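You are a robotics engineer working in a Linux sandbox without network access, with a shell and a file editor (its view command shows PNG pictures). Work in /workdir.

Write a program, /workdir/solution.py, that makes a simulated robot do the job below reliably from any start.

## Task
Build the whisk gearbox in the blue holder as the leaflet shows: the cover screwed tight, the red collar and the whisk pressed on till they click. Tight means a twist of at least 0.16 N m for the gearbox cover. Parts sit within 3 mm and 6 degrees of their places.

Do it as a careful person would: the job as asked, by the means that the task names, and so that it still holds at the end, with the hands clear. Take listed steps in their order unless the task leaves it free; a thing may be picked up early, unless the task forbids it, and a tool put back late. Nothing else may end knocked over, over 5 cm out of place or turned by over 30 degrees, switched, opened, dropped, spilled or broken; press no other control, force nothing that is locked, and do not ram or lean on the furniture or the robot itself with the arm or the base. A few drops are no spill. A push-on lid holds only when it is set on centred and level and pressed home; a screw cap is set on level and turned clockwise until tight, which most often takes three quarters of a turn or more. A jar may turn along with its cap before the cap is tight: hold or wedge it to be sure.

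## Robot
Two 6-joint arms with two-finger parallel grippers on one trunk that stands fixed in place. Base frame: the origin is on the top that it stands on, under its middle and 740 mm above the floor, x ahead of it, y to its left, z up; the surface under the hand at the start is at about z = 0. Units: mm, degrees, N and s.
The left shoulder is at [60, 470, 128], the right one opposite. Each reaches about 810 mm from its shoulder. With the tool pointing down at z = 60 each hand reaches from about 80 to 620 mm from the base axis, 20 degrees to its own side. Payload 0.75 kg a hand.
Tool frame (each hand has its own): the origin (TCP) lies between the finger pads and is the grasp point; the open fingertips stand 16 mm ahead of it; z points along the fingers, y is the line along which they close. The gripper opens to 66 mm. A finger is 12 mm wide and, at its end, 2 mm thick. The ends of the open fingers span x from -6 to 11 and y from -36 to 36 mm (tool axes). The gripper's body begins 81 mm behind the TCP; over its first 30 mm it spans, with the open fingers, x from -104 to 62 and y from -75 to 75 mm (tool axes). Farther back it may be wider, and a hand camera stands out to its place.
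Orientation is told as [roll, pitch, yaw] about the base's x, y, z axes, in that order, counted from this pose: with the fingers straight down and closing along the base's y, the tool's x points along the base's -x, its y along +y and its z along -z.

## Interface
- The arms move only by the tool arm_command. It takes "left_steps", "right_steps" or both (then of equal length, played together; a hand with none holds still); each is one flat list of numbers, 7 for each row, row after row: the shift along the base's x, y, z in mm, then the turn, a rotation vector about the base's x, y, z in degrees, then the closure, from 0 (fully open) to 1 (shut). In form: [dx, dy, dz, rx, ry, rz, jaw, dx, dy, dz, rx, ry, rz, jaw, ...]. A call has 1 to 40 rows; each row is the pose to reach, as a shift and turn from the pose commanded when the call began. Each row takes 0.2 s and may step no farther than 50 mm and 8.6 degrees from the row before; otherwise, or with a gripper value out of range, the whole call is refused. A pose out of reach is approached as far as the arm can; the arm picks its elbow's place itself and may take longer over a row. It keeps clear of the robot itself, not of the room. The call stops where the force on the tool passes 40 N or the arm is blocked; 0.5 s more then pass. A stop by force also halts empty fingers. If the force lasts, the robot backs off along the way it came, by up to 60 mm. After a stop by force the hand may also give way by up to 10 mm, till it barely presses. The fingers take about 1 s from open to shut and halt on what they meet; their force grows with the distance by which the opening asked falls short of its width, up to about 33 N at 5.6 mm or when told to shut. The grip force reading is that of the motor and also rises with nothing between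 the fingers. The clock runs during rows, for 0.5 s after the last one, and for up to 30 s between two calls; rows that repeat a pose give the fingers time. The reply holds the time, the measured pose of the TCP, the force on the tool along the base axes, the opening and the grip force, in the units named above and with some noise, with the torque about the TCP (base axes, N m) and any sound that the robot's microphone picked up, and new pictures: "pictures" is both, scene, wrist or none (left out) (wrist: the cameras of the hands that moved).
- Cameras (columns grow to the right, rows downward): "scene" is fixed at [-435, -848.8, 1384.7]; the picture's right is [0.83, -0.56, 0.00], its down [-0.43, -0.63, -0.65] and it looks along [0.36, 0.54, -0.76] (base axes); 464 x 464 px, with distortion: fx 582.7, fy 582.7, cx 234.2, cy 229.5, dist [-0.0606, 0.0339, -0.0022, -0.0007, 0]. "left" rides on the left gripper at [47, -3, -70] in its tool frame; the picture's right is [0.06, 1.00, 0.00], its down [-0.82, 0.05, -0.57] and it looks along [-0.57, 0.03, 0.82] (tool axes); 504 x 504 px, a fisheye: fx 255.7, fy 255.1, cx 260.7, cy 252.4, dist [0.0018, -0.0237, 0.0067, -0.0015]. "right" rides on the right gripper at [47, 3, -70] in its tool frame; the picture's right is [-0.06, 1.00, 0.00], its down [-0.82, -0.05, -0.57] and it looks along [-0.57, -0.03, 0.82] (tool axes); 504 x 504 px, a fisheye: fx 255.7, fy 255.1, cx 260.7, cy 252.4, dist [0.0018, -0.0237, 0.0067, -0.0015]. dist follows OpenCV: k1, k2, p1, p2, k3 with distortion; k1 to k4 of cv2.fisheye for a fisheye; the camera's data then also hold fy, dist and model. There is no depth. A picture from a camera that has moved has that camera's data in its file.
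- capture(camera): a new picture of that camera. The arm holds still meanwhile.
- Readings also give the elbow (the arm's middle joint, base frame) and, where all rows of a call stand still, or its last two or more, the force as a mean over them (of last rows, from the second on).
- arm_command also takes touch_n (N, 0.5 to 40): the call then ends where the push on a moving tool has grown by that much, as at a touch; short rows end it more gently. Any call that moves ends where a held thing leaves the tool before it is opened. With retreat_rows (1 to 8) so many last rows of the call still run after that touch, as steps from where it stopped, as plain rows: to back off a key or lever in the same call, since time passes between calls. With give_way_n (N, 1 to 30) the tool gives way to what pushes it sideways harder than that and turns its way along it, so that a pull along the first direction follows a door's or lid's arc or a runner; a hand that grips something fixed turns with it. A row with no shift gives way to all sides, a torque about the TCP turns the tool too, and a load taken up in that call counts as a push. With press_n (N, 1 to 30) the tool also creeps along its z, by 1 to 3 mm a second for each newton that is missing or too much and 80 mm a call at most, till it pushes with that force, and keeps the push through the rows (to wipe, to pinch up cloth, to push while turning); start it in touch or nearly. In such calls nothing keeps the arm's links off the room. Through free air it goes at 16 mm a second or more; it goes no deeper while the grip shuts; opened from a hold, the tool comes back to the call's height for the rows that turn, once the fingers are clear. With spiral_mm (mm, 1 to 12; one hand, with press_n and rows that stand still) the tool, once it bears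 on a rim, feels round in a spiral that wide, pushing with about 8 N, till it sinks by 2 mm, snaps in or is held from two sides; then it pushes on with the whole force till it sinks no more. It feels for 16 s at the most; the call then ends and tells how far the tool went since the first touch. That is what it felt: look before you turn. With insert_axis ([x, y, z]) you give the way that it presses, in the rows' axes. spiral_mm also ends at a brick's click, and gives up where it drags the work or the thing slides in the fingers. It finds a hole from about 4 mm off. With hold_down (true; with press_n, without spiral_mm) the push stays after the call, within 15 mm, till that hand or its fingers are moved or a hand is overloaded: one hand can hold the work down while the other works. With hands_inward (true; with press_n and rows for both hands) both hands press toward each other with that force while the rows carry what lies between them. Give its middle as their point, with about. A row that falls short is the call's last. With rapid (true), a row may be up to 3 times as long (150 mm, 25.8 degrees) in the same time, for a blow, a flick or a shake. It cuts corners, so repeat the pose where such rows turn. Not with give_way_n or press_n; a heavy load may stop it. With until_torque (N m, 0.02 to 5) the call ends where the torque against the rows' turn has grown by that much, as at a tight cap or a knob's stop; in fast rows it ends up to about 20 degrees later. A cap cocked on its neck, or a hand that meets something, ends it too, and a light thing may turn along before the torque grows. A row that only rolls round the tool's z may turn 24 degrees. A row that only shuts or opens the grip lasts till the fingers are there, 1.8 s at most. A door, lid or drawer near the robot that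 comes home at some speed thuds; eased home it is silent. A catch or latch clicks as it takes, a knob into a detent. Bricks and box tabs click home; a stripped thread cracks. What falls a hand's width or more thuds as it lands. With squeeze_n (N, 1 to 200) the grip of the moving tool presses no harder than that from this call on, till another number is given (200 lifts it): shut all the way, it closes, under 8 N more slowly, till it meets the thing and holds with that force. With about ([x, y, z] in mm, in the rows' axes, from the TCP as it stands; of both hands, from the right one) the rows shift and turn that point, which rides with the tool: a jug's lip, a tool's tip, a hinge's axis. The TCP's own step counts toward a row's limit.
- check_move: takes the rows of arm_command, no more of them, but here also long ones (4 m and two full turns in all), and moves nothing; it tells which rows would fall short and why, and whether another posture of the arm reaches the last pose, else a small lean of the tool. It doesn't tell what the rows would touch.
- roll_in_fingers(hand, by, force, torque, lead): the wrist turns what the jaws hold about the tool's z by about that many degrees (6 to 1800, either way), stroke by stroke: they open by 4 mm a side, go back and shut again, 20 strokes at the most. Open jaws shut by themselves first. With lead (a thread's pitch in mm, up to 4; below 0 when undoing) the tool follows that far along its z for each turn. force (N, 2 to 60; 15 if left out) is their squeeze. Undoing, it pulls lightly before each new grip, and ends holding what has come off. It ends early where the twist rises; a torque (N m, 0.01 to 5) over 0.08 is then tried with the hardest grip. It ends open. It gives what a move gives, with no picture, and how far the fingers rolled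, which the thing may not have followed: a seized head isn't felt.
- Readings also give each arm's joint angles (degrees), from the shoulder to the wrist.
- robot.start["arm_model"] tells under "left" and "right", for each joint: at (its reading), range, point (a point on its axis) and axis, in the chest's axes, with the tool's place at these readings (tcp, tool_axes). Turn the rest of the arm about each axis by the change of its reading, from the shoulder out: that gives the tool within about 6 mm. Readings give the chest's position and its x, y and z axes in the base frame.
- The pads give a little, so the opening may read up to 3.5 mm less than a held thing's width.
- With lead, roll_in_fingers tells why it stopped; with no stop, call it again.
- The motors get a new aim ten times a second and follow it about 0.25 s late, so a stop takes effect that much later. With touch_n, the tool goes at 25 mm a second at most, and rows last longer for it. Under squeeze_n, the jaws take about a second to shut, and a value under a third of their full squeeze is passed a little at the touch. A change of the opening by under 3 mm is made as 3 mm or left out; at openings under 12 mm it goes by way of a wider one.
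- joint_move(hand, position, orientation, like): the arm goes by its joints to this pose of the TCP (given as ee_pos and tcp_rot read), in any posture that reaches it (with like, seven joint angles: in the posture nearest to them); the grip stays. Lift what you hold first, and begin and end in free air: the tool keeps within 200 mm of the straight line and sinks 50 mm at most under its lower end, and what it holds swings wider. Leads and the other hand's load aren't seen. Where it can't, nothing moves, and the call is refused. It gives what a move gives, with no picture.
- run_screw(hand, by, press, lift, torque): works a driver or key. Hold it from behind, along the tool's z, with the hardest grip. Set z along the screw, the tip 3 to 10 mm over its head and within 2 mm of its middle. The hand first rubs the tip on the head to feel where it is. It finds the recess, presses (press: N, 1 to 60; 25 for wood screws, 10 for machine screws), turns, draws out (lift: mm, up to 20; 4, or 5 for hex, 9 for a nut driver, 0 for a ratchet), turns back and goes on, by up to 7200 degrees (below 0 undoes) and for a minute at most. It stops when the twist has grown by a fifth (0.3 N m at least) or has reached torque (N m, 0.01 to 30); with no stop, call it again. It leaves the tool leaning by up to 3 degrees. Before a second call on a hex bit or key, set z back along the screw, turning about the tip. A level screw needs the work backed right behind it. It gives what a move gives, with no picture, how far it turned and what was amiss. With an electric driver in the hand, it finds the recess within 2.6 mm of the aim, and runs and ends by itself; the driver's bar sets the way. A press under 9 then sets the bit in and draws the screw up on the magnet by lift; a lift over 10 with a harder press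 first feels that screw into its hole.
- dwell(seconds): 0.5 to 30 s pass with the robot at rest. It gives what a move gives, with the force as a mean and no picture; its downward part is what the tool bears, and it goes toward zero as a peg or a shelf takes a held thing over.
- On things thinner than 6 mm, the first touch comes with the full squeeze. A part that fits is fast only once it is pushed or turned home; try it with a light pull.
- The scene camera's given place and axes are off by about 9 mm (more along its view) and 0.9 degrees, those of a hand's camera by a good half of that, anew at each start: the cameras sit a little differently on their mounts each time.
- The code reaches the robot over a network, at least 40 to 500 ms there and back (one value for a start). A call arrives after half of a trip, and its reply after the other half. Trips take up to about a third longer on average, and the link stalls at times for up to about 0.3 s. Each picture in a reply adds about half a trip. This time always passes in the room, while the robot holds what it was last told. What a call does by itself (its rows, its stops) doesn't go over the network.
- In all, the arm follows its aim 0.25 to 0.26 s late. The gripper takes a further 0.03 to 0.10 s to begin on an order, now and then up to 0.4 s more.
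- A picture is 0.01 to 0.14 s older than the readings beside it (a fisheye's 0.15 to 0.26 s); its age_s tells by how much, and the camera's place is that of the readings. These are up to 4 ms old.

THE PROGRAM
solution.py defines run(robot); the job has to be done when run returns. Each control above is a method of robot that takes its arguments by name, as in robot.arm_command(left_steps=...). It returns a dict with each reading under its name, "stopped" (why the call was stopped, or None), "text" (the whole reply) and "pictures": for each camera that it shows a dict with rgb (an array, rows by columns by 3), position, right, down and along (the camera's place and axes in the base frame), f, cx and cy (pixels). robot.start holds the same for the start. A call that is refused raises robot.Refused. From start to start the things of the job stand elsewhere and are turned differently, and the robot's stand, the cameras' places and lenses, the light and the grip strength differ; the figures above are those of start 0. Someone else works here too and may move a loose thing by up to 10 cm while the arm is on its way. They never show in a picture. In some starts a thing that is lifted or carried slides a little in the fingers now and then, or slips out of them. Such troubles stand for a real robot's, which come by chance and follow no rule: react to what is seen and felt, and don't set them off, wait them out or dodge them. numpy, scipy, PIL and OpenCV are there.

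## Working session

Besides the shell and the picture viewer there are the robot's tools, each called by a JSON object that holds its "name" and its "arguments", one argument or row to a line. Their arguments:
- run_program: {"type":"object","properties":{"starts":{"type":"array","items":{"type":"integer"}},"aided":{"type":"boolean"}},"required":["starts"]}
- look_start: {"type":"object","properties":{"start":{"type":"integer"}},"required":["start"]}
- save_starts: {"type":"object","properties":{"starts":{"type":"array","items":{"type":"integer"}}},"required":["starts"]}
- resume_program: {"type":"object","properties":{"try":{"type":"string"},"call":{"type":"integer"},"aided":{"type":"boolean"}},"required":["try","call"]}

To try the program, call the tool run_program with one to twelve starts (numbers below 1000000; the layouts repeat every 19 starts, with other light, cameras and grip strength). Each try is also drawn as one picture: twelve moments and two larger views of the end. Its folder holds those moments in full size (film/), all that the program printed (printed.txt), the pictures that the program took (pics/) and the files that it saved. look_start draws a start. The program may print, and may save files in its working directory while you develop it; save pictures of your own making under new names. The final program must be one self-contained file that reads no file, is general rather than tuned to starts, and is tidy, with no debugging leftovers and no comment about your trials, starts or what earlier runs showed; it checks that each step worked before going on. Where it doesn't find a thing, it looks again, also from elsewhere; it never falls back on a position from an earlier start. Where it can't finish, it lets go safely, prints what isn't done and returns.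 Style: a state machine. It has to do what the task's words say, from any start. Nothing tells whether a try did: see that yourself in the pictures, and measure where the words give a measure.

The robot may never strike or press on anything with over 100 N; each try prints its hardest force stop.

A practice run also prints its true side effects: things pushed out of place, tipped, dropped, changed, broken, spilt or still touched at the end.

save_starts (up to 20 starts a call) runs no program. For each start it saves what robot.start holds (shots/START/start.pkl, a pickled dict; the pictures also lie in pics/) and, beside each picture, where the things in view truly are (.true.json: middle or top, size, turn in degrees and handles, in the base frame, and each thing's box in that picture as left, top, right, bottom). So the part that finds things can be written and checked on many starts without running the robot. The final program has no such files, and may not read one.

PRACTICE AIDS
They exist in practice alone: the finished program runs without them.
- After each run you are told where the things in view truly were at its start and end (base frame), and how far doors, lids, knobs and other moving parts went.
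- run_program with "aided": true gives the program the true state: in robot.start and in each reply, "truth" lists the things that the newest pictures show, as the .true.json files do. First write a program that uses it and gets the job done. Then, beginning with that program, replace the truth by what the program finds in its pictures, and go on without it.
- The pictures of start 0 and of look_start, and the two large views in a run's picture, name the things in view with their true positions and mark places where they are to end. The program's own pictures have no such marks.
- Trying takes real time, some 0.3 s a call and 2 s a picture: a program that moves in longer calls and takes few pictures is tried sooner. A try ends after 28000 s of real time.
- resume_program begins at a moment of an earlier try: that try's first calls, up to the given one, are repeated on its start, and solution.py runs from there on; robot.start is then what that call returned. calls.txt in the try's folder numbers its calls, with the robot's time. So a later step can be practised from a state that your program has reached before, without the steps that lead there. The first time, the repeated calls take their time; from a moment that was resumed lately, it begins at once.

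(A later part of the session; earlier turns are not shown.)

```bash
cd /workdir; cat src/70_build.py
```

```text
# ---------------------------------------------------------------- the state machine

SPINS = np.arange(-180, 180, 15)
DITHER = (0, -1, 1, -2, 2)
LOOKOUTS = [np.array([x, y, 0.0]) for x in (40, 220, 400) for y in range(-360, 361, 180)]
ROLLS = np.add.outer([0, 180], [0, -5, 5, -10, 10, -17, 17, -24, 24, -30, 30, -36, 36]).ravel()
GRASP_MARGINS = {18: 0.0, 11: 1.5, 6: 8.0, 2: 120.0}
RELOCATION = 400.0
MOST_TROUBLES = 14
COVER_SQUEEZE, COVER_TWIST = 20, 0.3

# A pose that an arm may go to with its fingers so far open, the poses that it must reach from there, and what it is for.
Option = collections.namedtuple('Option', 'cost arm opening goal onward plan', defaults=((), None))


def back(tool, distance):
    """The tool's pose drawn back along the fingers."""
    return tool + -distance * tool.R[:, 2]


def crowding(points, obstacles):
    """The cost of coming so near to the obstacles and the bench."""
    room = np.r_[obstacles.clearances(points), points[:, 2].min()]
    return (60 / (room + 0.5) ** 2).sum() if room.min() > -0.3 else np.inf


class Build:
    """Each state does one thing, checks it and returns the next state, or raises Trouble."""

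    def __init__(self, robot):
        self.robot, self.bench = robot, Bench()
        self.arms = [Arm(robot, side, self.bench) for side in ('left', 'right')]
        self.arm, self.thing = self.arms[0], None
        self.held, self.direct = None, True
        self.spin, self.shift, self.nudge = 0.0, np.zeros(3), np.zeros(3)
        self.landings, self.first_hold = 0, None
        self.stroke, self.turned, self.stalls = [], 0, 0
        self.pressing, self.standing = None, False
        self.last_seen = LOOKOUTS[7]
        self.troubles, self.chance = 0, np.random.default_rng(0)

    def run(self):
        state = self.survey
        while state:
            try:
                state = state() if self.troubles <= MOST_TROUBLES else self.finish()
            except (Trouble, self.robot.Refused) as trouble:
                state = self.recover(trouble)

    @property
    def wanted(self):
        """The parts that are still to be set, in their order."""
        return [part for part, _ in STEPS[len(self.bench.built):]]

    @property
    def part(self):
        return self.thing.part

    def target(self, height):
        """The pose of the next part at this height over its place."""
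        return self.bench.holder.pose @ Pose(STEPS[len(self.bench.built)][1] + height * Z)

    def next_step(self):
        built = self.bench.built
        if built and not built[-1].done:
            return self.reach_cover if built[-1].part is COVER else self.reach_top
        return self.approach if self.wanted else self.finish

    def complete(self):
        """Books the last part as done."""
        thing = self.bench.built[-1]
        thing.done, thing.local = True, thing.local.at_height(HOMES.get(thing.part, thing.part.seat))
        self.troubles = 0
        return self.next_step

    # -------------------------------------------------------- getting about

    def go_home(self, arm):
        self.arm = arm
        if not arm.travel(arm.home, self.bench.obstacles()):
            raise Trouble('an arm finds no way home')

    def go_to_best(self, options):
        """Goes to the cheapest option that can be reached, with the other arm out of the way.

        After troubles, chance has a say, so that the same thing is not tried over and over.
        """
        options = sorted((option for option in options if option.cost < np.inf),
                         key=lambda option: option.cost + 2 * self.troubles * self.chance.random())
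        for _ in range(30):
            if not options:
                break
            best = options[0]
            for other in self.arms:
                if other is not best.arm and length(other.tool.p - other.home.p) > 60:
                    self.go_home(other)
            self.arm, best.arm.asked_opening = best.arm, min(best.opening, FULL_OPENING)
            if self.arm.travel(best.goal, self.bench.obstacles(), best.onward, look=True):
                return best
            options = [option for option in options if option.arm is not best.arm or np.abs(best.goal.gap(option.goal)).max() > 11]
        raise OutOfReach('no arm can get there')

    def view_of(self, place, distance, arms, twist=0.0):
        """Looks at the place from above and between the fingers."""
        obstacles, outline, options = self.bench.obstacles(), hand_outline(FULL_OPENING), []
        for arm in arms:
            sight = arm.eye.in_tool().p + distance * unit(Z - 0.4 * X)
            for axes, lean in ((tool_axes(yaw, -lean), lean) for yaw in SPINS[::2] for lean in (0, 15, 30)):
                pose = Pose(place - axes @ sight, axes)
                cost = arm.awkwardness(pose, 0, twist * arm.sign) + (lean / 15) ** 2 + (arm is not self.arm)
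                options.append(Option(cost + crowding(pose(outline) - 15 * Z, obstacles), arm, FULL_OPENING, pose))
        return self.go_to_best(options).arm.look(afresh=True)

    # -------------------------------------------------------- finding

    def survey(self):
        """Looks over the bench, finds the fixtures and the parts, and calibrates both arms at the holder."""
        bench, views = self.bench, [arm.look(afresh=True) for arm in self.arms]
        for count, (x, y, pitch) in enumerate(((330, 220, 0), (200, 220, 20), (400, 130, 0), (260, 320, 10))):
            for self.arm in self.arms * (count < 2 or not all(fixture.known for fixture in bench.fixtures)):
                if self.arm.travel(Pose([x, y * self.arm.sign, 230], tool_axes(0, pitch)), Obstacles(bench.robot), look=True):
                    views.append(self.arm.look(afresh=True))
        if not bench.holder.known:
            raise Trouble('the holder is not in sight')
        bench.survey(self.wanted, views)
        for arm in self.arms:
            for distance, twist in ((250, -30), (165, 40)):
                views.append(self.view_of(bench.holder.pose([0, 0, 30]), distance, [arm], twist))
        bench.survey(self.wanted, views)
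        bench.surveyed = True
        return self.approach

    def search(self):
        """Looks for the next part from one place after another, beginning where it was last seen."""
        bench, views = self.bench, []
        for place in [self.last_seen * (1 - Z)] + sorted(LOOKOUTS, key=lambda place: length(place - self.last_seen)):
            try:
                view = self.view_of(place, 250, self.arms)
            except OutOfReach:
                continue
            bench.forget_absent(view)
            views.append(view.without(*(thing.shape.hull(thing.pose) for thing in bench.loose if thing.part is not WHISK)))
            if bench.find(self.wanted, views[-3:], SURE):
                return self.inspect if self.wanted[0].fallen else self.approach
        if not bench.find(self.wanted, views, LIKELY):
            bench.refuted = []
        self.troubles += 3
        raise Trouble(f'the {self.wanted[0].name} is not clearly to be seen anywhere')

    def inspect(self):
        """Looks from close above at a part that was found anew, to see whether it has fallen over."""
        self.thing = next(thing for thing in self.bench.loose if thing.part is self.wanted[0])
        if not self.bench.confirm(self.thing, self.view_of(self.thing.pose(9 * Z), 135, self.arms), 12):
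            self.bench.refute(self.thing)
            raise Trouble(f'what looked like the {self.part.name} is something else')
        return self.approach

    # -------------------------------------------------------- taking

    def placings(self, arm, held, spins):
        """The cost of each way of setting the part home, held like this and turned by each of the spins."""
        part, obstacles = self.part, self.bench.obstacles(self.thing)
        outline, rise = hand_outline(part.width + max(8, RELEASE_MARGINS.get(part, 0))), part.meet + 18 - part.release
        poses = [spun(self.target(part.release), spin) @ held.inverse() for spin in spins]
        return np.array([arm.awkwardness(pose, rise) + crowding(pose(outline), obstacles) for pose in poses])

    def grasps(self):
        """The ways to take the thing; their plans are its pose in the hand, and whether it can be set home like that."""
        part, obstacles, options = self.part, self.bench.obstacles(self.thing), []
        between = np.vstack([finger_outline(opening, [0]) for opening in (0, part.width / 2, part.width)])
        outlines = {margin: np.vstack([hand_outline(part.width + margin), between]) for margin in GRASP_MARGINS}
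        for arm, (lean, lean_cost) in itertools.product(self.arms, part.leans.items()):
            held = part.held(lean)
            placings = self.placings(arm, held, SPINS) if part is self.wanted[0] else np.full(len(SPINS), np.inf)
            for index, spin in enumerate(SPINS if abs(self.thing.pose.R[2, 2]) > 0.9 else ROLLS):
                grasp = spun(self.thing.pose, spin) @ held.inverse()
                cost, margin = min((crowding(grasp(outlines[key]), obstacles) + extra, key) for key, extra in GRASP_MARGINS.items())
                if cost < np.inf:
                    placing = (placings[index % 8::8] if part is DECK else placings).min()
                    cost += arm.awkwardness(grasp, 50) + lean_cost + (grasp.R[2, 1] / 0.1) ** 2 + min(placing, RELOCATION)
                    hover = back(grasp, 45 if part is WHISK else max(28, part.shape.height - part.grip + 12))
                    plan = spun(held, -spin), placing < RELOCATION
                    options.append(Option(cost, arm, part.width + max(margin, 6), hover, [grasp], plan))
        return options

    def still_there(self, span):
        """Looks at the thing, and tells whether it shows within about span of where it was."""
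        axis, self.last_seen = self.thing.pose.R[:, 2], self.thing.pose.p
        shows = self.bench.confirm(self.thing, self.arm.look(), span)
        if axis @ self.thing.pose.R[:, 2] < 0.9:
            raise Trouble(f'the {self.part.name} has fallen over')
        return shows

    def approach(self):
        """Takes a hand over the next part, or over the whisk if that is in the way, and looks whether it is still there."""
        loose = sorted(self.bench.loose, key=lambda thing: length(thing.pose.p - self.bench.holder.pose.p))
        things = [thing for thing in loose if thing.part is self.wanted[0]]
        if not things:
            return self.search
        whisks = [thing for thing in loose if thing.part is WHISK and thing not in things]
        towering = [thing for thing in whisks if is_upright(thing.pose)]
        near = [thing for thing in whisks if Obstacles(thing.shape.obstacles(thing.pose)).clearances(things[0].pose.p).min() < 40]
        for self.thing in towering + things + near:
            try:
                self.held, self.direct = self.go_to_best(self.grasps()).plan
            except OutOfReach:
                continue
            if self.still_there(12):
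                return self.close_in
            self.bench.refute(self.thing)
            raise Trouble(f'the {self.part.name} is not where it was seen')
        self.last_seen = things[0].pose.p
        self.bench.refute(things[0])
        raise Trouble(f'no hand can take the {self.wanted[0].name}')

    def close_in(self):
        """Brings the fingertips close to the part, and looks once more."""
        hand = self.thing.pose @ self.held.inverse()
        self.arm.move(back(hand, 12), 5, look=True)
        self.still_there(4)
        if is_upright(self.thing.pose):
            self.held = Pose(self.held.p, hand.R.T @ self.thing.pose.R)
        return self.grasp

    def grasp(self):
        """Goes down round the part, shuts the fingers and measures how the part sits in them."""
        arm, part = self.arm, self.part
        self.bench.loose.remove(self.thing)
        arm.settle(self.thing.pose @ self.held.inverse(), (1.5, min(2.5, (arm.opening - part.width) / 4), 1.2))
        arm.set_opening(0, look=True)
        if not -3.5 < arm.opening - part.width < 2:
            raise Trouble(f'the fingers shut to {arm.opening:.0f} mm on the {part.name}')
        self.held = arm.tool.inverse() @ self.thing.pose
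        arm.load = part.shape.hull(self.held)
        self.measure_hold(arm.look(), anew=True)
        return self.carry if self.direct else self.put_down

    def measure_hold(self, view, anew=False):
        """Measures where the part sits in the hand; unless anew, it is where it was or has slid down its axis."""
        arm, part, shape = self.arm, self.part, self.thing.shape
        if arm.opening < part.width - 4:
            raise Trouble(f'the {part.name} has left the fingers')
        axis = unit(self.held.R[:, 2] * [1, 0, 1])
        across = Pose(FINGERTIP - part.depth * Z, np.array([np.cross(Y, axis), Y, axis]).T)
        along = Pose(across.p, across.R @ turn(-90 * Y))
        held = Pose(self.held.p * [1, 0, 1], turn_onto(self.held.R[:, 2], axis) @ self.held.R if part is DECK else across.R)

        def locate(slide, frame, *spans):
            return shape.locate(view, arm.tool @ (held + -slide * axis), spans, arm.tool @ frame)[0]

        if part is WHISK or (shape is part.fallen and not shape.facing(arm.tool @ held, view.pose.p)):
            pose = locate(0, along, 7, 0.2, 0.05, 0.01, 0.1, 1)
        else:
            pose = locate(0, across, 4 if anew else 1, 0.2, 0.1)
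            slid = pose if anew else locate(5.5, along, 3.5, 0.2, 0.1)
            pose = slid if shape.presence(view, slid) > shape.presence(view, pose) + 0.1 else pose
        self.held = arm.tool.inverse() @ (by_pins(view, pose, 15) if part is DECK else pose)
        arm.load = shape.hull(self.held)

    def put_down(self):
        """Sets the held part down on a free spot, from where it can be taken anew."""
        arm, thing, obstacles = self.arm, self.thing, self.bench.obstacles()
        outline, options = hand_outline(self.part.width + 14), []
        for (cost, pose), spin in itertools.product(self.bench.free_spots(thing), (0, 180)):
            hand = spun(pose, spin) @ self.held.inverse()
            cost += crowding(hand(outline) + Z, obstacles)
            if cost < np.inf and not is_upright(pose):
                anew = min((spun(pose, spin) @ self.part.held(self.part.righting).inverse() for spin in (0, 180)), key=lambda hand: hand.R[2, 2])
                cost += min(RELOCATION, crowding(anew(outline), obstacles) + min(either.awkwardness(anew, 50) for either in self.arms))
            if cost < np.inf:
                options.append(Option(cost + arm.awkwardness(hand, 50), arm, 0, hand + 20 * Z, [hand], pose))
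        best = self.go_to_best(options)
        arm.look()
        arm.move(best.onward[0] + -Z, 2, contact=True)
        thing.pose = best.plan
        self.bench.loose.append(thing)
        self.let_go(self.part.width + 14, 35)
        self.troubles += not self.direct
        return self.next_step

    # -------------------------------------------------------- setting

    def hand_at(self, height):
        return spun(self.target(height) + self.nudge, self.spin + 4 * DITHER[self.landings]) @ self.held.inverse()

    def miss(self):
        """How far the part's foot is from where it is meant to meet the build."""
        return (self.arm.tool @ self.held).p - self.target(self.part.meet).p - self.nudge

    def carry(self):
        """Takes the part over its place."""
        spins, options = [0, 120, 240] if self.part is DECK else SPINS, []
        self.shift, self.nudge, self.landings, self.bench.clicked = np.zeros(3), np.zeros(3), 0, False
        costs = [self.placings(self.arm, self.held + -lift * self.held.R[:, 2], spins) + 200 * lift for lift in (0, 2, 5)]
        for self.spin, cost in zip(spins, np.min(costs, 0)):
            options.append(Option(cost, self.arm, 0, self.hand_at(self.part.meet + 18), [self.hand_at(self.part.release)], self.spin))
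        self.spin = self.go_to_best(options).plan
        return self.aim

    def sight(self, anew=False):
        """Measures the part and what it goes onto; after a miss the aim is set a little nearer or farther."""
        view = self.arm.look()
        self.measure_hold(view, anew)
        if self.part in CARRIERS:
            shift = self.bench.shift_of(CARRIERS[self.part], view.without(view.tool(self.arm.load)))
            self.shift = self.shift if shift is None else shift
        line_of_sight = unit((self.target(0).p - view.pose.p) * (1 - Z))
        self.nudge = self.shift + line_of_sight * DITHER[self.landings] * (1.3 if self.part is WHISK else 0.7)

    def aim(self):
        """Comes down in ever shorter steps, correcting at each."""
        arm, part = self.arm, self.part
        self.first_hold = self.held if self.landings < 2 else self.first_hold
        self.sight(anew=self.landings > 0)
        if self.landings and part is not WHISK and length(np.cross(self.held.p - self.first_hold.p, self.held.R[:, 2])) > 1.1:
            raise Trouble(f'the {part.name} has tilted in the fingers')
        for count in range(10):
            aside, above = length(self.miss()[:2]), self.miss()[2]
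            if above < 5.5 and aside < 0.7 + 0.05 * count:
                return self.land
            above = max(0.45 * above, min(3.5, above - 0.6)) if above > 2 else 7
            arm.move(self.hand_at(part.meet + above), 3, look=count == 0)
            if count == 0:
                self.sight()
            elif self.miss()[2] > above + 4:
                break
        return self.lift_again

    def land(self):
        """Lowers the part, and tells by the height it gets to whether it went on."""
        arm, part = self.arm, self.part
        lowest = part.release - (3 if part.release == part.seat else 0.5)
        for height in dict.fromkeys([max(lowest, part.meet - 10), lowest]):
            arm.move(self.hand_at(height), 2, look=True, contact=True)
            arm.look()
            allowed = max(height + 3.5, part.release + SLACKS.get(part, 2.5))
            if self.miss()[2] > min(-1.5 if part is WHISK else -2.5, allowed - part.meet) or length(self.miss()[:2]) > 3:
                return self.lift_again
        return self.push_in if part is WHISK else self.release

    def push_in(self):
        """Pushes the whisk's shank down to its catch, so that it stands by itself."""
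        for push in (6, 11):
            self.arm.follow([self.hand_at(WHISK.seat - 3)] * 6, look=True, contact=True, push=push)
            self.measure_hold(self.arm.look())
            if self.bench.clicked or self.miss()[2] < WHISK.seat + 0.7 - WHISK.meet:
                return self.release
        return self.release if self.miss()[2] < -3.2 else self.lift_again

    def lift_again(self):
        """Lifts the part off the build, for another try at setting it."""
        self.arm.move(self.hand_at(self.part.meet + 14), 4, look=True)
        if self.landings + 1 == len(DITHER):
            raise Trouble(f'the {self.part.name} does not go on')
        self.landings += 1
        return self.aim

    def release(self):
        """Lets go, draws back and looks whether the part is in its place."""
        bench, part = self.bench, self.part
        bench.built.append(Built(part, bench.holder, bench.holder.pose.inverse() @ self.target(part.seat)))
        bench.built[-1].done = part not in HOMES
        self.let_go(part.width + RELEASE_MARGINS.get(part, 9), 45 if part is WHISK else max(30, part.shape.height - part.grip + 15))
        if part is not WHISK and bench.showing(bench.built[-1], self.arm.look()) < 0.2:
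            self.give_up_last()
        return self.complete if bench.built[-1].done or (part in PRESS_OPENINGS and bench.clicked) else self.next_step

    def give_up_last(self):
        """The last part is not where it was set, and has to be found again."""
        thing = self.bench.built.pop()
        self.last_seen = thing.pose.p
        raise Trouble(f'the {thing.part.name} is not in its place')

    def let_go(self, opening, distance):
        """Opens the fingers and draws them back, centred so that they do not drag the part along."""
        arm, centred, self.arm.load = self.arm, self.arm.tool, None
        arm.move(centred)
        arm.set_opening(opening)
        if arm.opening < arm.asked_opening - 3:
            raise Trouble('the fingers do not open')
        arm.settle(centred + Z, (4, 1.2, 4))
        arm.move(back(centred, distance), 5, look=True)

    # -------------------------------------------------------- fastening

    def reach_cover(self):
        """Takes a hand round the cover where it can turn it the farthest in one stroke."""
        obstacles, outline, options = self.bench.obstacles(*self.bench.built), hand_outline(FULL_OPENING), []
        axis = Pose(self.bench.holder.pose.p).at_height(COVER.seat - 3)
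        for arm, (lean, lean_cost) in itertools.product(self.arms, COVER.leans.items()):
            poses = 2 * [spun(axis, spin) @ COVER.held(lean).inverse() for spin in range(360, 0, -5)]
            costs = np.tile([arm.awkwardness(pose, 50) + crowding(pose(outline), obstacles) for pose in poses[:72]], 2)
            for most in (39, 20):
                cost, first, count = min((costs[first:first + count].mean() + 200 / count, first, count)
                                         for first in range(72) for count in range(8, most, 3))
                options.append(Option(cost + lean_cost, arm, FULL_OPENING, back(poses[first], 50), poses[first:first + count]))
        self.stroke, self.stalls = self.go_to_best(options).onward, 0
        self.arm.look()
        self.arm.move(self.stroke[0], 5)
        return self.screw

    def screw(self):
        """Turns the cover by one stroke; it is tight once the twist has stopped two strokes running."""
        arm = self.arm
        arm.settle(self.stroke[0], (1.5, 1.5, 2.5))
        arm.set_opening(0, COVER_SQUEEZE)
        if abs(arm.opening - COVER.width) > 3:
            raise Trouble('the fingers miss the cover')
        arm.follow(self.stroke[1:], contact=True, push=3, until_torque=COVER_TWIST)
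        reached = np.argmin([length(pose.gap(arm.tool)[3:]) for pose in self.stroke])
        self.turned += 5 * reached
        self.stalls = (self.stalls * (reached < 4) + 1) * bool(arm.reply['stopped'])
        if self.turned > 2500 or (self.stalls == 2 and self.turned < 270):
            raise Trouble('the cover does not run down its thread')
        if self.stalls == 2:
            self.let_go(FULL_OPENING, 50)
            return self.complete
        arm.set_opening(FULL_OPENING)
        arm.follow(self.stroke[reached::-1])
        return self.screw

    def reach_top(self):
        """Takes the fingertips over the part that is to be pressed home; on the collar they stand across their last line."""
        thing, options = self.bench.built[-1], []
        opening, top = PRESS_OPENINGS[thing.part], thing.pose + thing.shape.height * Z
        obstacles, outline = self.bench.obstacles(*self.bench.built), hand_outline(opening)
        for arm, (lean, lean_cost), spin in itertools.product(self.arms, PRESS_LEANS.items(), SPINS):
            tip = FINGERTIP if lean == 0 else FINGER_OUTLINE[1 if lean > 0 else 2] * [1, 0, 1]
            pose = spun(top, spin) @ Pose(tip, tool_axes(0, -lean).T).inverse()
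            cost = arm.awkwardness(pose, 20) + crowding(pose(outline), obstacles) + lean_cost + (arm is not self.arm)
            cost += 5 * (thing.part is COLLAR) * (pose.R[:, 1] @ self.arm.tool.R[:, 1]) ** 2
            options.append(Option(cost, arm, opening, pose + 22 * Z, [pose]))
        self.pressing = self.go_to_best(options).onward[0]
        view = self.arm.look()
        crown = thing.shape.crown(view, thing.pose) if thing.part is WHISK else None
        self.standing = crown is not None
        self.pressing += crown if self.standing else 0
        return self.press

    def press(self):
        """Pushes on the part's top, harder each time, till it clicks."""
        arm, bench = self.arm, self.bench
        arm.settle(self.pressing + 5 * Z, (1, 1, 2))
        for push in range(12, 50, 6):
            arm.follow([self.pressing + -2 * Z] * 9, rest=2, contact=True, push=push)
            missed = self.pressing.p[2] - arm.tool.p[2] > 10
            if bench.clicked or missed or arm.reading('force')[2] > 31:
                break
        arm.move(self.pressing + 20 * Z, 5)
        if bench.clicked:
            return self.complete
        if missed and not self.standing:
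            self.give_up_last()
        raise Trouble(f'the {bench.built[-1].part.name} does not click')

    # -------------------------------------------------------- troubles, and the end

    def recover(self, trouble):
        """Counts the trouble against the present step."""
        print('Trouble:', trouble)
        self.troubles += 1
        return self.back_off

    def holds(self):
        """Whether the part is in the fingers; if it has slipped out, it will be looked for below the hand."""
        if self.arm.load is not None and self.arm.opening < self.part.width - 4:
            self.arm.load, self.last_seen = None, self.arm.tool(FINGERTIP)
        return self.arm.load is not None

    def back_off(self):
        """Gets the hand into free air, so that the step can begin afresh."""
        arm = self.arm
        arm.stand()
        if self.holds():
            return self.put_down
        outline = arm.tool(hand_outline(arm.opening))
        if arm.opening > arm.asked_opening + 3:
            self.let_go(arm.opening + 9, 30)
        elif min(self.bench.obstacles().clearances(outline).min(), outline[:, 2].min() - 15) < 8:
            with contextlib.suppress(Trouble):
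                arm.move(back(arm.tool, 25), 5)
        return self.next_step if self.bench.surveyed else self.survey

    def finish(self):
        """Sets down what is held, clears the hands and tells what is not done."""
        clearing = [self.put_down] * self.holds() + [self.back_off] * (self.troubles > MOST_TROUBLES)
        for action in clearing + [functools.partial(self.go_home, arm) for arm in self.arms]:
            try:
                action()
            except (Trouble, self.robot.Refused) as trouble:
                print('Trouble:', trouble)
        left = [f'fasten the {thing.part.name}' for thing in self.bench.built if not thing.done]
        left += [f'set the {part.name}' for part in self.wanted]
        print('Not done: ' + ', '.join(left) if left else 'The gearbox is built.')


def run(robot):
    Build(robot).run()
```

```bash
cd /workdir; cat src/10_geometry.py src/40_arm.py src/45_map.py
```

```text
"""Builds the whisk gearbox in the blue holder, in the order of the leaflet.

The arms' readings are some millimetres and degrees off, so every picture of a hand camera is
also used to calibrate that arm against the fingers, the holder and the trays. Lengths are in
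mm and angles in degrees.
"""
import collections
import contextlib
import copy
import functools
import itertools

import cv2
import numpy as np

RAD = np.pi / 180
X, Y, Z = np.eye(3)


def turn(vector):
    """The rotation matrix of a rotation vector."""
    return cv2.Rodrigues(np.asarray(vector, float) * RAD)[0]


def turn_vector(matrix):
    return cv2.Rodrigues(np.ascontiguousarray(matrix))[0].ravel() / RAD


def tool_axes(yaw, pitch=0.0, roll=0.0):
    """The tool's axes for an orientation as the robot tells it."""
    return turn(yaw * Z) @ turn(pitch * Y) @ turn(roll * X) @ np.diag([-1.0, 1.0, -1.0])


def unit(vector):
    return vector / (np.linalg.norm(vector, axis=-1, keepdims=True) + 1e-12)


def length(vector):
    return np.linalg.norm(vector, axis=-1)


def dot(a, b):
    return (a * b).sum(-1)


def wrap(angle, period=360.0):
    return (angle + period / 2) % period - period / 2


def heading(vector):
    return np.arctan2(vector[..., 1], vector[..., 0]) / RAD


def towards(angle):
    """The level unit vector of a heading."""
    angle = np.asarray(angle, float) * RAD
    return np.stack([np.cos(angle), np.sin(angle), 0 * angle], -1)


def turn_onto(a, b):
    """The least rotation that takes unit vector a to unit vector b."""
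    axis = np.cross(a, b)
    return turn(unit(axis) * np.arctan2(length(axis), a @ b) / RAD)


class Pose:
    """A place p with axes R; calling it carries points from its own frame to the outer one."""

    def __init__(self, p, axes=None):
        self.p = np.array(p, float)
        self.R = np.eye(3) if axes is None else axes

    def __call__(self, points):
        return np.asarray(points, float) @ self.R.T + self.p

    def __matmul__(self, other):
        return Pose(self(other.p), self.R @ other.R)

    def __add__(self, shift):
        return Pose(self.p + shift, self.R)

    def inverse(self):
        return Pose(-self.R.T @ self.p, self.R.T)

    def gap(self, other):
        """Shift and rotation vector from this pose to the other."""
        return np.r_[other.p - self.p, turn_vector(other.R @ self.R.T)]

    def moved(self, gap):
        return Pose(self.p + gap[:3], turn(gap[3:]) @ self.R)

    def at_height(self, z):
        return Pose([self.p[0], self.p[1], z], self.R)


def is_upright(pose):
    return pose.R[2, 2] > 0.9


def spun(pose, angle):
    """The pose turned about its own z."""
    return Pose(pose.p, pose.R @ turn(angle * Z))


class Chain:
    """Kinematics of one arm."""

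    JOINTS = [0, 1, 3, 4, 5, 6]

    def __init__(self, start, side):
        model = start['arm_model'][side]
        chest = Pose(start['chest position'], np.array(start['chest axes']).T)
        self.zero = np.array(model['at'])[self.JOINTS]
        self.limits = np.array(model['range'])[self.JOINTS]
        self.points = chest(np.array(model['point'])[self.JOINTS])
        self.axes = unit(np.array(model['axis'])[self.JOINTS] @ chest.R.T)
        self.tool = chest @ Pose(model['tcp'], turn(turn_vector(np.array(model['tool_axes']).T)))
        self.shoulder = self.points[1]

    def links(self, joints):
        """The tool's pose, and a point on each joint's axis with that axis."""
        rotation, shift, points, axes = np.eye(3), np.zeros(3), [], []
        for point, axis, angle in zip(self.points, self.axes, joints - self.zero):
            points.append(rotation @ point + shift)
            axes.append(rotation @ axis)
            rotation = rotation @ turn(axis * angle)
            shift = points[-1] - rotation @ point
        return Pose(shift, rotation) @ self.tool, np.array(points), np.array(axes)

    def forward(self, joints):
        return self.links(joints)[0]

    def solve(self, goal, seed):
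        """The joint angles nearest to the seed that reach the goal, or None."""
        joints = np.array(seed, float)
        for _ in range(20):
            pose, points, axes = self.links(joints)
            error = pose.gap(goal)
            if np.abs(error).max() < 0.01:
                return joints
            slope = np.vstack([np.cross(axes, pose.p - points).T * RAD, axes.T])
            step = np.linalg.solve(slope.T @ slope + 1e-4 * np.eye(6), slope.T @ error)
            joints += step * min(1.0, 25 / np.abs(step[:5]).max())
        return None

    def reach(self, goal):
        """The joint angles for the goal with the elbow up and the wrist bent its usual way, or None."""
        seed = self.zero.copy()
        seed[0] += self.axes[0][2] * wrap(heading(goal.p - self.shoulder) - heading(self.tool.p - self.shoulder))
        joints = self.solve(goal, seed)
        if joints is None:
            return None
        if wrap(joints[4]) < 0:
            joints[3:] = joints[3] + 180, -joints[4], joints[5] + 180
        joints = wrap(joints)
        return joints if (joints > self.limits[:, 0] + 6).all() and (joints < self.limits[:, 1] - 6).all() else None

    def sweep(self, first, last, pace):
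        """Poses on the way by the joints from first to last, about pace mm apart."""
        coarse = [self.forward(joints) for joints in np.linspace(first, last, 7)]
        gaps = np.array([a.gap(b) for a, b in zip(coarse, coarse[1:])])
        count = int(np.ceil(6 * max(length(gaps[:, :3]).max() / pace, length(gaps[:, 3:]).max() / 6.5, 1 / 6)))
        return [self.forward(joints) for joints in np.linspace(first, last, count + 1)[1:]]


class Obstacle:
    """An upright box with rounded edges that stands on the bench; it may lean along its x."""

    def __init__(self, pose, top, half=(0.0, 0.0), radius=0.0, lean=0.0):
        frame = pose.inverse()
        self.axes = np.array([frame.R[0] - lean * Z, frame.R[1], Z])
        self.origin, self.half, self.radius = np.r_[frame.p[:2], -top], half, radius


class Obstacles:
    """Many obstacles at once."""

    def __init__(self, many):
        self.axes, self.origin, self.half, self.radius = (
            np.array([getattr(one, name) for one in many], np.float32) for name in ('axes', 'origin', 'half', 'radius'))

    def distances(self, points):
        """The distance of each point, in the columns, from each obstacle; it is below 0 inside."""
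        x, y, z = np.moveaxis(self.axes @ np.reshape(points, (-1, 3)).T.astype(np.float32) + self.origin[..., None], 1, 0)
        x, y = np.abs(x) - self.half[:, :1], np.abs(y) - self.half[:, 1:]
        aside = np.sqrt(np.maximum(x, 0) ** 2 + np.maximum(y, 0) ** 2) + np.minimum(np.maximum(x, y), 0)
        return np.maximum(aside - self.radius[:, None], z)

    def clearances(self, points):
        """How far the points stay from each obstacle."""
        return self.distances(points).min(1)
# ---------------------------------------------------------------- arms

FINGERTIP = np.array([4.1, 0.0, 15.6])
FULL_OPENING = 66.0


class Trouble(Exception):
    """A step did not work out; it may be tried again."""


class OutOfReach(Trouble):
    """No arm can get to a place."""


def finger_outline(opening, sides=(0, 1)):
    """Points on the fingers' inner (0) and outer (1) sides, in the tool frame."""
    z = np.r_[np.arange(16, -20, -4), np.arange(-24, -81, -8)]
    levels = [-81, -45, -15, 0, 16]
    rear, front, thickness = (np.interp(z, levels, sizes) for sizes in
                              ([-30, -23, -12.5, -7, -1], [30, 21, 15, 12, 9.3], [42, 33, 16, 9, 2.5]))
    return np.vstack([np.stack([x, finger * (opening / 2 + side * thickness), z], 1)
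                      for finger in (1, -1) for x in (rear, (rear + front) / 2, front) for side in sides])


def hand_outline(opening):
    """Points on the fingers, the gripper's body, the camera and the wrist, in the tool frame."""
    body = np.stack(np.meshgrid(np.linspace(-104, 62, 9), np.linspace(-75, 75, 8), [-81, -125]), -1).reshape(-1, 3)
    camera = [[x, y, -60] for x in (42, 66) for y in (-20, 0, 20)]
    wrist = [Edges.circle(50, z, ANY, 10).points for z in (-160, -200, -240)]
    return np.vstack([finger_outline(min(opening, FULL_OPENING)), body, camera, *wrist])


class Arm:
    """Moves one hand to true poses, allowing for the arm's errors and its joints' friction."""

    MOST_ROWS, MOST_INWARD_SWING, CRUISE = 40, 75.0, 85.0
    DEGREES_PER_NM = np.array([0.15, 0.15, 0.15, 0.3, 0.2, 0.5])

    def __init__(self, robot, side, bench):
        self.robot, self.side, self.bench = robot, side, bench
        self.chain = Chain(robot.start, side)
        self.sign = np.sign(self.chain.shoulder[1])
        self.home = Pose([240, 300 * self.sign, 200], tool_axes(-20 * self.sign))
        self.asked_opening = FULL_OPENING
        self.load = None
        self.read(robot.start)
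        self.aims = self.idle_aims()
        self.eye = Eye(bench.belief, self.chain, self.picture, self.chain.forward(self.joints))
        self.eye.fit_fingers(self.picture, self.opening)

    def read(self, reply):
        self.reply, self.picture = reply, (reply.get('pictures') or {}).get(self.side)
        told = Pose(self.reading('ee_pos'), tool_axes(*self.reading('tcp_rot')[::-1]))
        rounded = self.reading('joint angles')[Chain.JOINTS]
        exact = self.chain.solve(told, rounded)
        self.joints = exact if exact is not None and np.abs(exact - rounded).max() < 0.5 else rounded
        self.opening = float(self.reading('opening'))
        self.bench.clicked |= 'snap' in str(reply.get('heard'))

    def reading(self, name):
        return np.array(self.reply[f'{self.side}_{name}'], float)

    @property
    def true_joints(self):
        return self.joints + self.eye.bias(self.joints)

    @property
    def tool(self):
        return self.chain.forward(self.true_joints)

    def give(self, pose):
        """How far each joint's aim lies from it to bear the weight, and how far it must lead to overcome friction."""
        reach = length((pose.p - self.chain.shoulder)[:2])
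        return (np.array([0, -0.0019 * reach, 0, 0, 0, 0]),
                np.array([0.12, max(0.25, 0.0026 * reach - 0.4), 0.37, 0.16, 0.22, 0.14]))

    def idle_aims(self):
        return self.joints + self.give(self.chain.forward(self.joints))[0]

    def line(self, goal, pace, start=None):
        """Poses along the straight way to the goal, at most pace mm apart."""
        start = start or self.tool
        gap = start.gap(goal)
        count = int(np.ceil(max(length(gap[:3]) / pace, length(gap[3:]) / 5, 1)))
        return [start.moved(gap * k / count) for k in range(1, count + 1)]

    def bend(self, joints):
        """How far each joint's aim must lead for the fingertips to push down with one newton."""
        tool, points, axes = self.chain.links(joints)
        return self.DEGREES_PER_NM * dot(axes, np.cross(tool(FINGERTIP) - points, -Z)) / 1000

    def rows(self, poses, push=0.0):
        """The rows that take the tool through these poses, with the joints' aims and their readings in the last.

        push: the downward force that builds up on the way.
        """
        joints, true, origin, rows = self.joints, self.true_joints, self.chain.forward(self.aims), []
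        lead = self.aims - joints - self.give(origin)[0]
        for pose, force in zip(poses, np.minimum(np.linspace(0, 1.4 * push, len(poses)), push)):
            true = self.chain.solve(pose, true)
            if true is None:
                raise Trouble('a place is out of reach')
            following = true - self.eye.bias(true - self.eye.bias(joints))
            sag, play = self.give(pose)
            sag = sag + force * self.bend(true)
            lead = np.clip(np.clip(lead, -play, play) + 12 * (following - joints), -play, play)
            joints = following
            row = np.r_[origin.gap(self.chain.forward(joints + sag + lead)), 1 - self.asked_opening / FULL_OPENING]
            if rows and length(row[3:6] - rows[-1][3:6]) > 180:
                row[3:6] -= 360 * unit(row[3:6])
            rows.append(row)
        count = int(max(length(rows[0][:3]) / 45, length(rows[0][3:6]) / 8)) + 1
        easing = [np.r_[rows[0][:6] * k / count, rows[0][6]] for k in range(1, count)]
        return np.array(easing + rows), joints + sag + lead, joints

    def steps(self, rows):
        return {f'{self.side}_steps': [float(value) for value in np.ravel(rows)]}

    def follow(self, poses, look=False, rest=1, contact=False, push=0.0, **options):
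        """Plays the poses, one a row; with contact, the hand may end pressed against something."""
        rows, aims, expected = self.rows(poses + poses[-1:] * (rest + look), push)
        if len(rows) > self.MOST_ROWS and len(poses) > 1:
            self.follow(poses[:len(poses) // 2], False, 0, contact, push, **options)
            if not self.reply['stopped']:
                self.follow(poses[len(poses) // 2:], look, rest, contact, push, **options)
            return
        self.read(self.robot.arm_command(**self.steps(rows), pictures='wrist' if look else 'none', **options))
        error, stopped = self.joints - expected, self.reply['stopped']
        self.aims = aims if contact else aims + 0.4 * error / max(1.0, np.abs(error).max())
        if not stopped and ('out of reach' in self.reply['text'] or (np.abs(error).max() > 5 and not contact)):
            stopped = 'the arm falls short'
        if stopped:
            self.aims = self.idle_aims()
            harmless = 'torque' in stopped if 'until_torque' in options else 'left the tool' in stopped and self.load is None
            if not harmless:
                raise Trouble(stopped)
            if not contact:
                self.move(poses[-1], 5, look=look)

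    def move(self, goal, pace=30.0, **options):
        self.follow(self.line(goal, pace), **options)

    def settle(self, goal, tolerance, pace=4.0):
        """Moves to the goal and corrects till it is within the tolerance along the tool's axes."""
        for count in range(-1, 6):
            miss = np.abs((goal.p - self.tool.p) @ goal.R)
            if (miss < np.multiply(tolerance, 1 + 0.08 * count ** 2)).all():
                return
            if count == 5 or (count > 0 and miss.max() > 6):
                break
            self.move(goal, pace)
        raise Trouble('something is in the way of the hand')

    def stand(self, look=False, **options):
        """A call whose rows stand still."""
        row = [0, 0, 0, 0, 0, 0, 1 - self.asked_opening / FULL_OPENING]
        self.read(self.robot.arm_command(**self.steps([row] * 3), pictures='wrist' if look else 'none', **options))

    def set_opening(self, opening, squeeze=200, look=False):
        """Works the fingers while the hand stands still."""
        self.asked_opening = min(opening, FULL_OPENING)
        self.stand(look, squeeze_n=squeeze)

    def look(self, afresh=False):
        """The hand camera's view from where the arm stands; afresh, the fixtures are sought all over it."""
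        picture, self.picture = self.picture or self.robot.capture(camera=self.side)['pictures'][self.side], None
        view = self.eye.view(picture, self.joints, self.opening)
        self.bench.learn(view, afresh, self.load)
        return view

    def awkwardness(self, pose, rise=0.0, twist=0.0):
        """How ill the pose, and one as much higher as rise, suit the arm; twist is the wrist's roll wished for."""
        joints = self.chain.reach(pose + rise * Z)
        low = self.chain.reach(pose) if rise and joints is not None else joints
        if low is None:
            return np.inf
        swing = joints[0] - self.eye.bias(joints)[0] - self.MOST_INWARD_SWING
        elbow, wrist = joints[2], min(joints[4], low[4])
        if swing > 0 or elbow < 18 or wrist < 15 or abs(joints[3] - low[3]) > 90:
            return np.inf
        strains = [(45 - elbow) / 10, (35 - wrist) / 8, (joints[4] - 104) / 6, swing + 2, abs(joints[5] - twist) / 70]
        return np.square(np.maximum(strains, 0)).sum()

    def route(self, goal, obstacles):
        """Poses that go up, across as low as is safe, and down to the goal."""
        start, best, least = self.tool, None, np.inf
        outline = hand_outline(max(self.opening, self.asked_opening))
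        outline = outline if self.load is None else np.vstack([outline, self.load])
        for detour in ([], [self.home]):
            for height in np.arange(min(start.p[2], goal.p[2]), 300, 15):
                up, *others = (pose.at_height(max(height, pose.p[2])) for pose in (start, *detour, goal))
                joints = [self.chain.solve(up, self.true_joints)] + [self.chain.reach(pose) for pose in others]
                if any(angles is None for angles in joints) or height / 2 > least:
                    break
                joints[0] = np.clip(joints[0], *(self.chain.limits + self.eye.bias(joints[0])[:, None] + [4, -4]).T)
                up = self.chain.forward(joints[0])
                across = [pose for ends in zip(joints, joints[1:]) for pose in self.chain.sweep(*ends, 30)]
                points = np.array([pose(outline) for pose in [up] + across])
                room = obstacles.clearances(points)
                low = max(0.0, self.CRUISE - points[..., 2].min(1).max()) * (length((goal.p - start.p)[:2]) > 60)
                cost = np.square(np.maximum(0, 25 - room)).sum() + height / 2 + 2 * low + 100 * len(detour)
                if room.min() > 2 and cost < least:
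                    best, least = self.line(up, 15) + across + self.line(goal, 15, across[-1]), cost
        return best

    def can_follow(self, poses):
        """Whether the robot expects to get through these poses."""
        rows = self.rows(poses)[0]
        rows = rows[::-(len(rows) // self.MOST_ROWS + 1)][::-1]
        return 'fall short' not in self.robot.check_move(**self.steps(rows))['text']

    def travel(self, goal, obstacles, onward=(), **options):
        """Goes to the goal if there is a way there and on through the onward poses; tells whether it did."""
        poses = self.route(goal, obstacles)
        if poses is None or not self.can_follow(poses + list(onward)):
            return False
        self.follow(poses, **options)
        return True
# ---------------------------------------------------------------- the bench from above

def ramp(values, low, high):
    return np.clip((values - low) / (high - low), 0, 1)


class Map:
    """Views laid onto a level plane; each cell comes from the view that shows it best."""

    def __init__(self, views, height, cell):
        self.cell, self.grain = cell, None
        self.points = np.stack(np.meshgrid(np.arange(-84, 600, cell), np.arange(-560, 560, cell), [height],
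                                           indexing='ij'), -1)[:, :, 0]
        self.rgb, self.sharpness = np.zeros(self.points.shape, np.float32), np.zeros(self.points.shape[:2])
        for view in views:
            pixels = view.project(self.points)
            sharpness = view.is_clear(pixels) * (view.pose.p[2] - height) / length(self.points - view.pose.p) ** 2
            better = sharpness > np.maximum(self.sharpness, 1 / 1400)
            self.rgb[better], self.sharpness[better] = view.colours(pixels)[better], sharpness[better]
        self.seen = (self.sharpness > 0).astype(np.float32)
        shade, bare = tint(self.rgb), ramp(greenness(self.rgb), 0.15, 0.6)
        blue = ramp(shade[..., 2] - shade[..., 0], 0.25, 0.45) * (1 - bare)
        self.kinds = {'bare': bare, 'taken': 1 - bare, 'blue': blue, 'dark': ramp(self.rgb.max(-1), 135, 105),
                      'pale': ramp(self.rgb.min(-1), 80, 120) * (1 - bare - blue)}

    def offsets(self, half):
        """The offsets of the cells in a square about its middle."""
        steps = np.arange(-(half // self.cell), half // self.cell + 1) * self.cell
        return np.stack(np.meshgrid(steps, steps, [0.0], indexing='ij'), -1)[:, :, 0]

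    def mean(self, image, region, least=0.8):
        """The image's mean over the region about each cell; the unseen counts as 0 where less than least is seen."""
        kernel = (region / region.sum()).astype(np.float32)
        total, seen = (cv2.filter2D((layer * self.seen).astype(np.float32), -1, kernel, borderType=cv2.BORDER_CONSTANT)
                       for layer in (image, 1.0))
        return total / np.maximum(seen, least)

    def along(self, edges):
        """How much of these edges shows, either way round, about each cell."""
        if self.grain is None:
            self.grain = grain(self.rgb) * cv2.erode(self.seen, np.ones((5, 5)))[..., None]
        cells = np.round(edges.points[:, :2] / self.cell).astype(int)
        half = np.abs(cells).max()
        kernel = np.zeros((2 * half + 1, 2 * half + 1, 3), np.float32)
        np.add.at(kernel, tuple((cells + half).T), grain_weights(edges.tangents[:, :2]) / len(edges))
        return sum(cv2.filter2D(self.grain[..., k], -1, kernel[..., k], borderType=cv2.BORDER_CONSTANT) for k in range(3))

    def peaks(self, score, count, apart):
        """The cells with the highest scores, each at least so far from a higher one."""
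        score, cells = score.copy(), []
        for _ in range(count):
            cells.append(np.unravel_index(score.argmax(), score.shape))
            cv2.circle(score, tuple(map(int, cells[-1][::-1])), int(apart / self.cell), -1, -1)
        return [self.points[cell] for cell in cells]

    def match(self, looks, yaws, least=0.8):
        """Where something that looks like this stands, and how well it agrees."""
        offsets, scores = self.offsets(1.2 * max(length(box[1:3]) for box in looks)), []
        for yaw in yaws:
            local, painted = offsets @ turn(yaw * Z), np.full(offsets.shape[:2], -1)
            for index, (_, half_x, half_y, *shift) in enumerate(looks):
                painted[(np.abs(local[..., 0] - sum(shift)) < half_x) & (np.abs(local[..., 1]) < half_y)] = index
            shares = [self.mean(self.kinds[box[0]], painted == index, least) for index, box in enumerate(looks) if box[0]]
            scores.append(np.prod(np.maximum(shares, 0), 0) ** (1 / len(shares)))
        turned, row, column = np.unravel_index(np.argmax(scores), np.shape(scores))
        return Pose(self.points[row, column], turn(yaws[turned] * Z)).at_height(0), scores[turned][row, column]
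```

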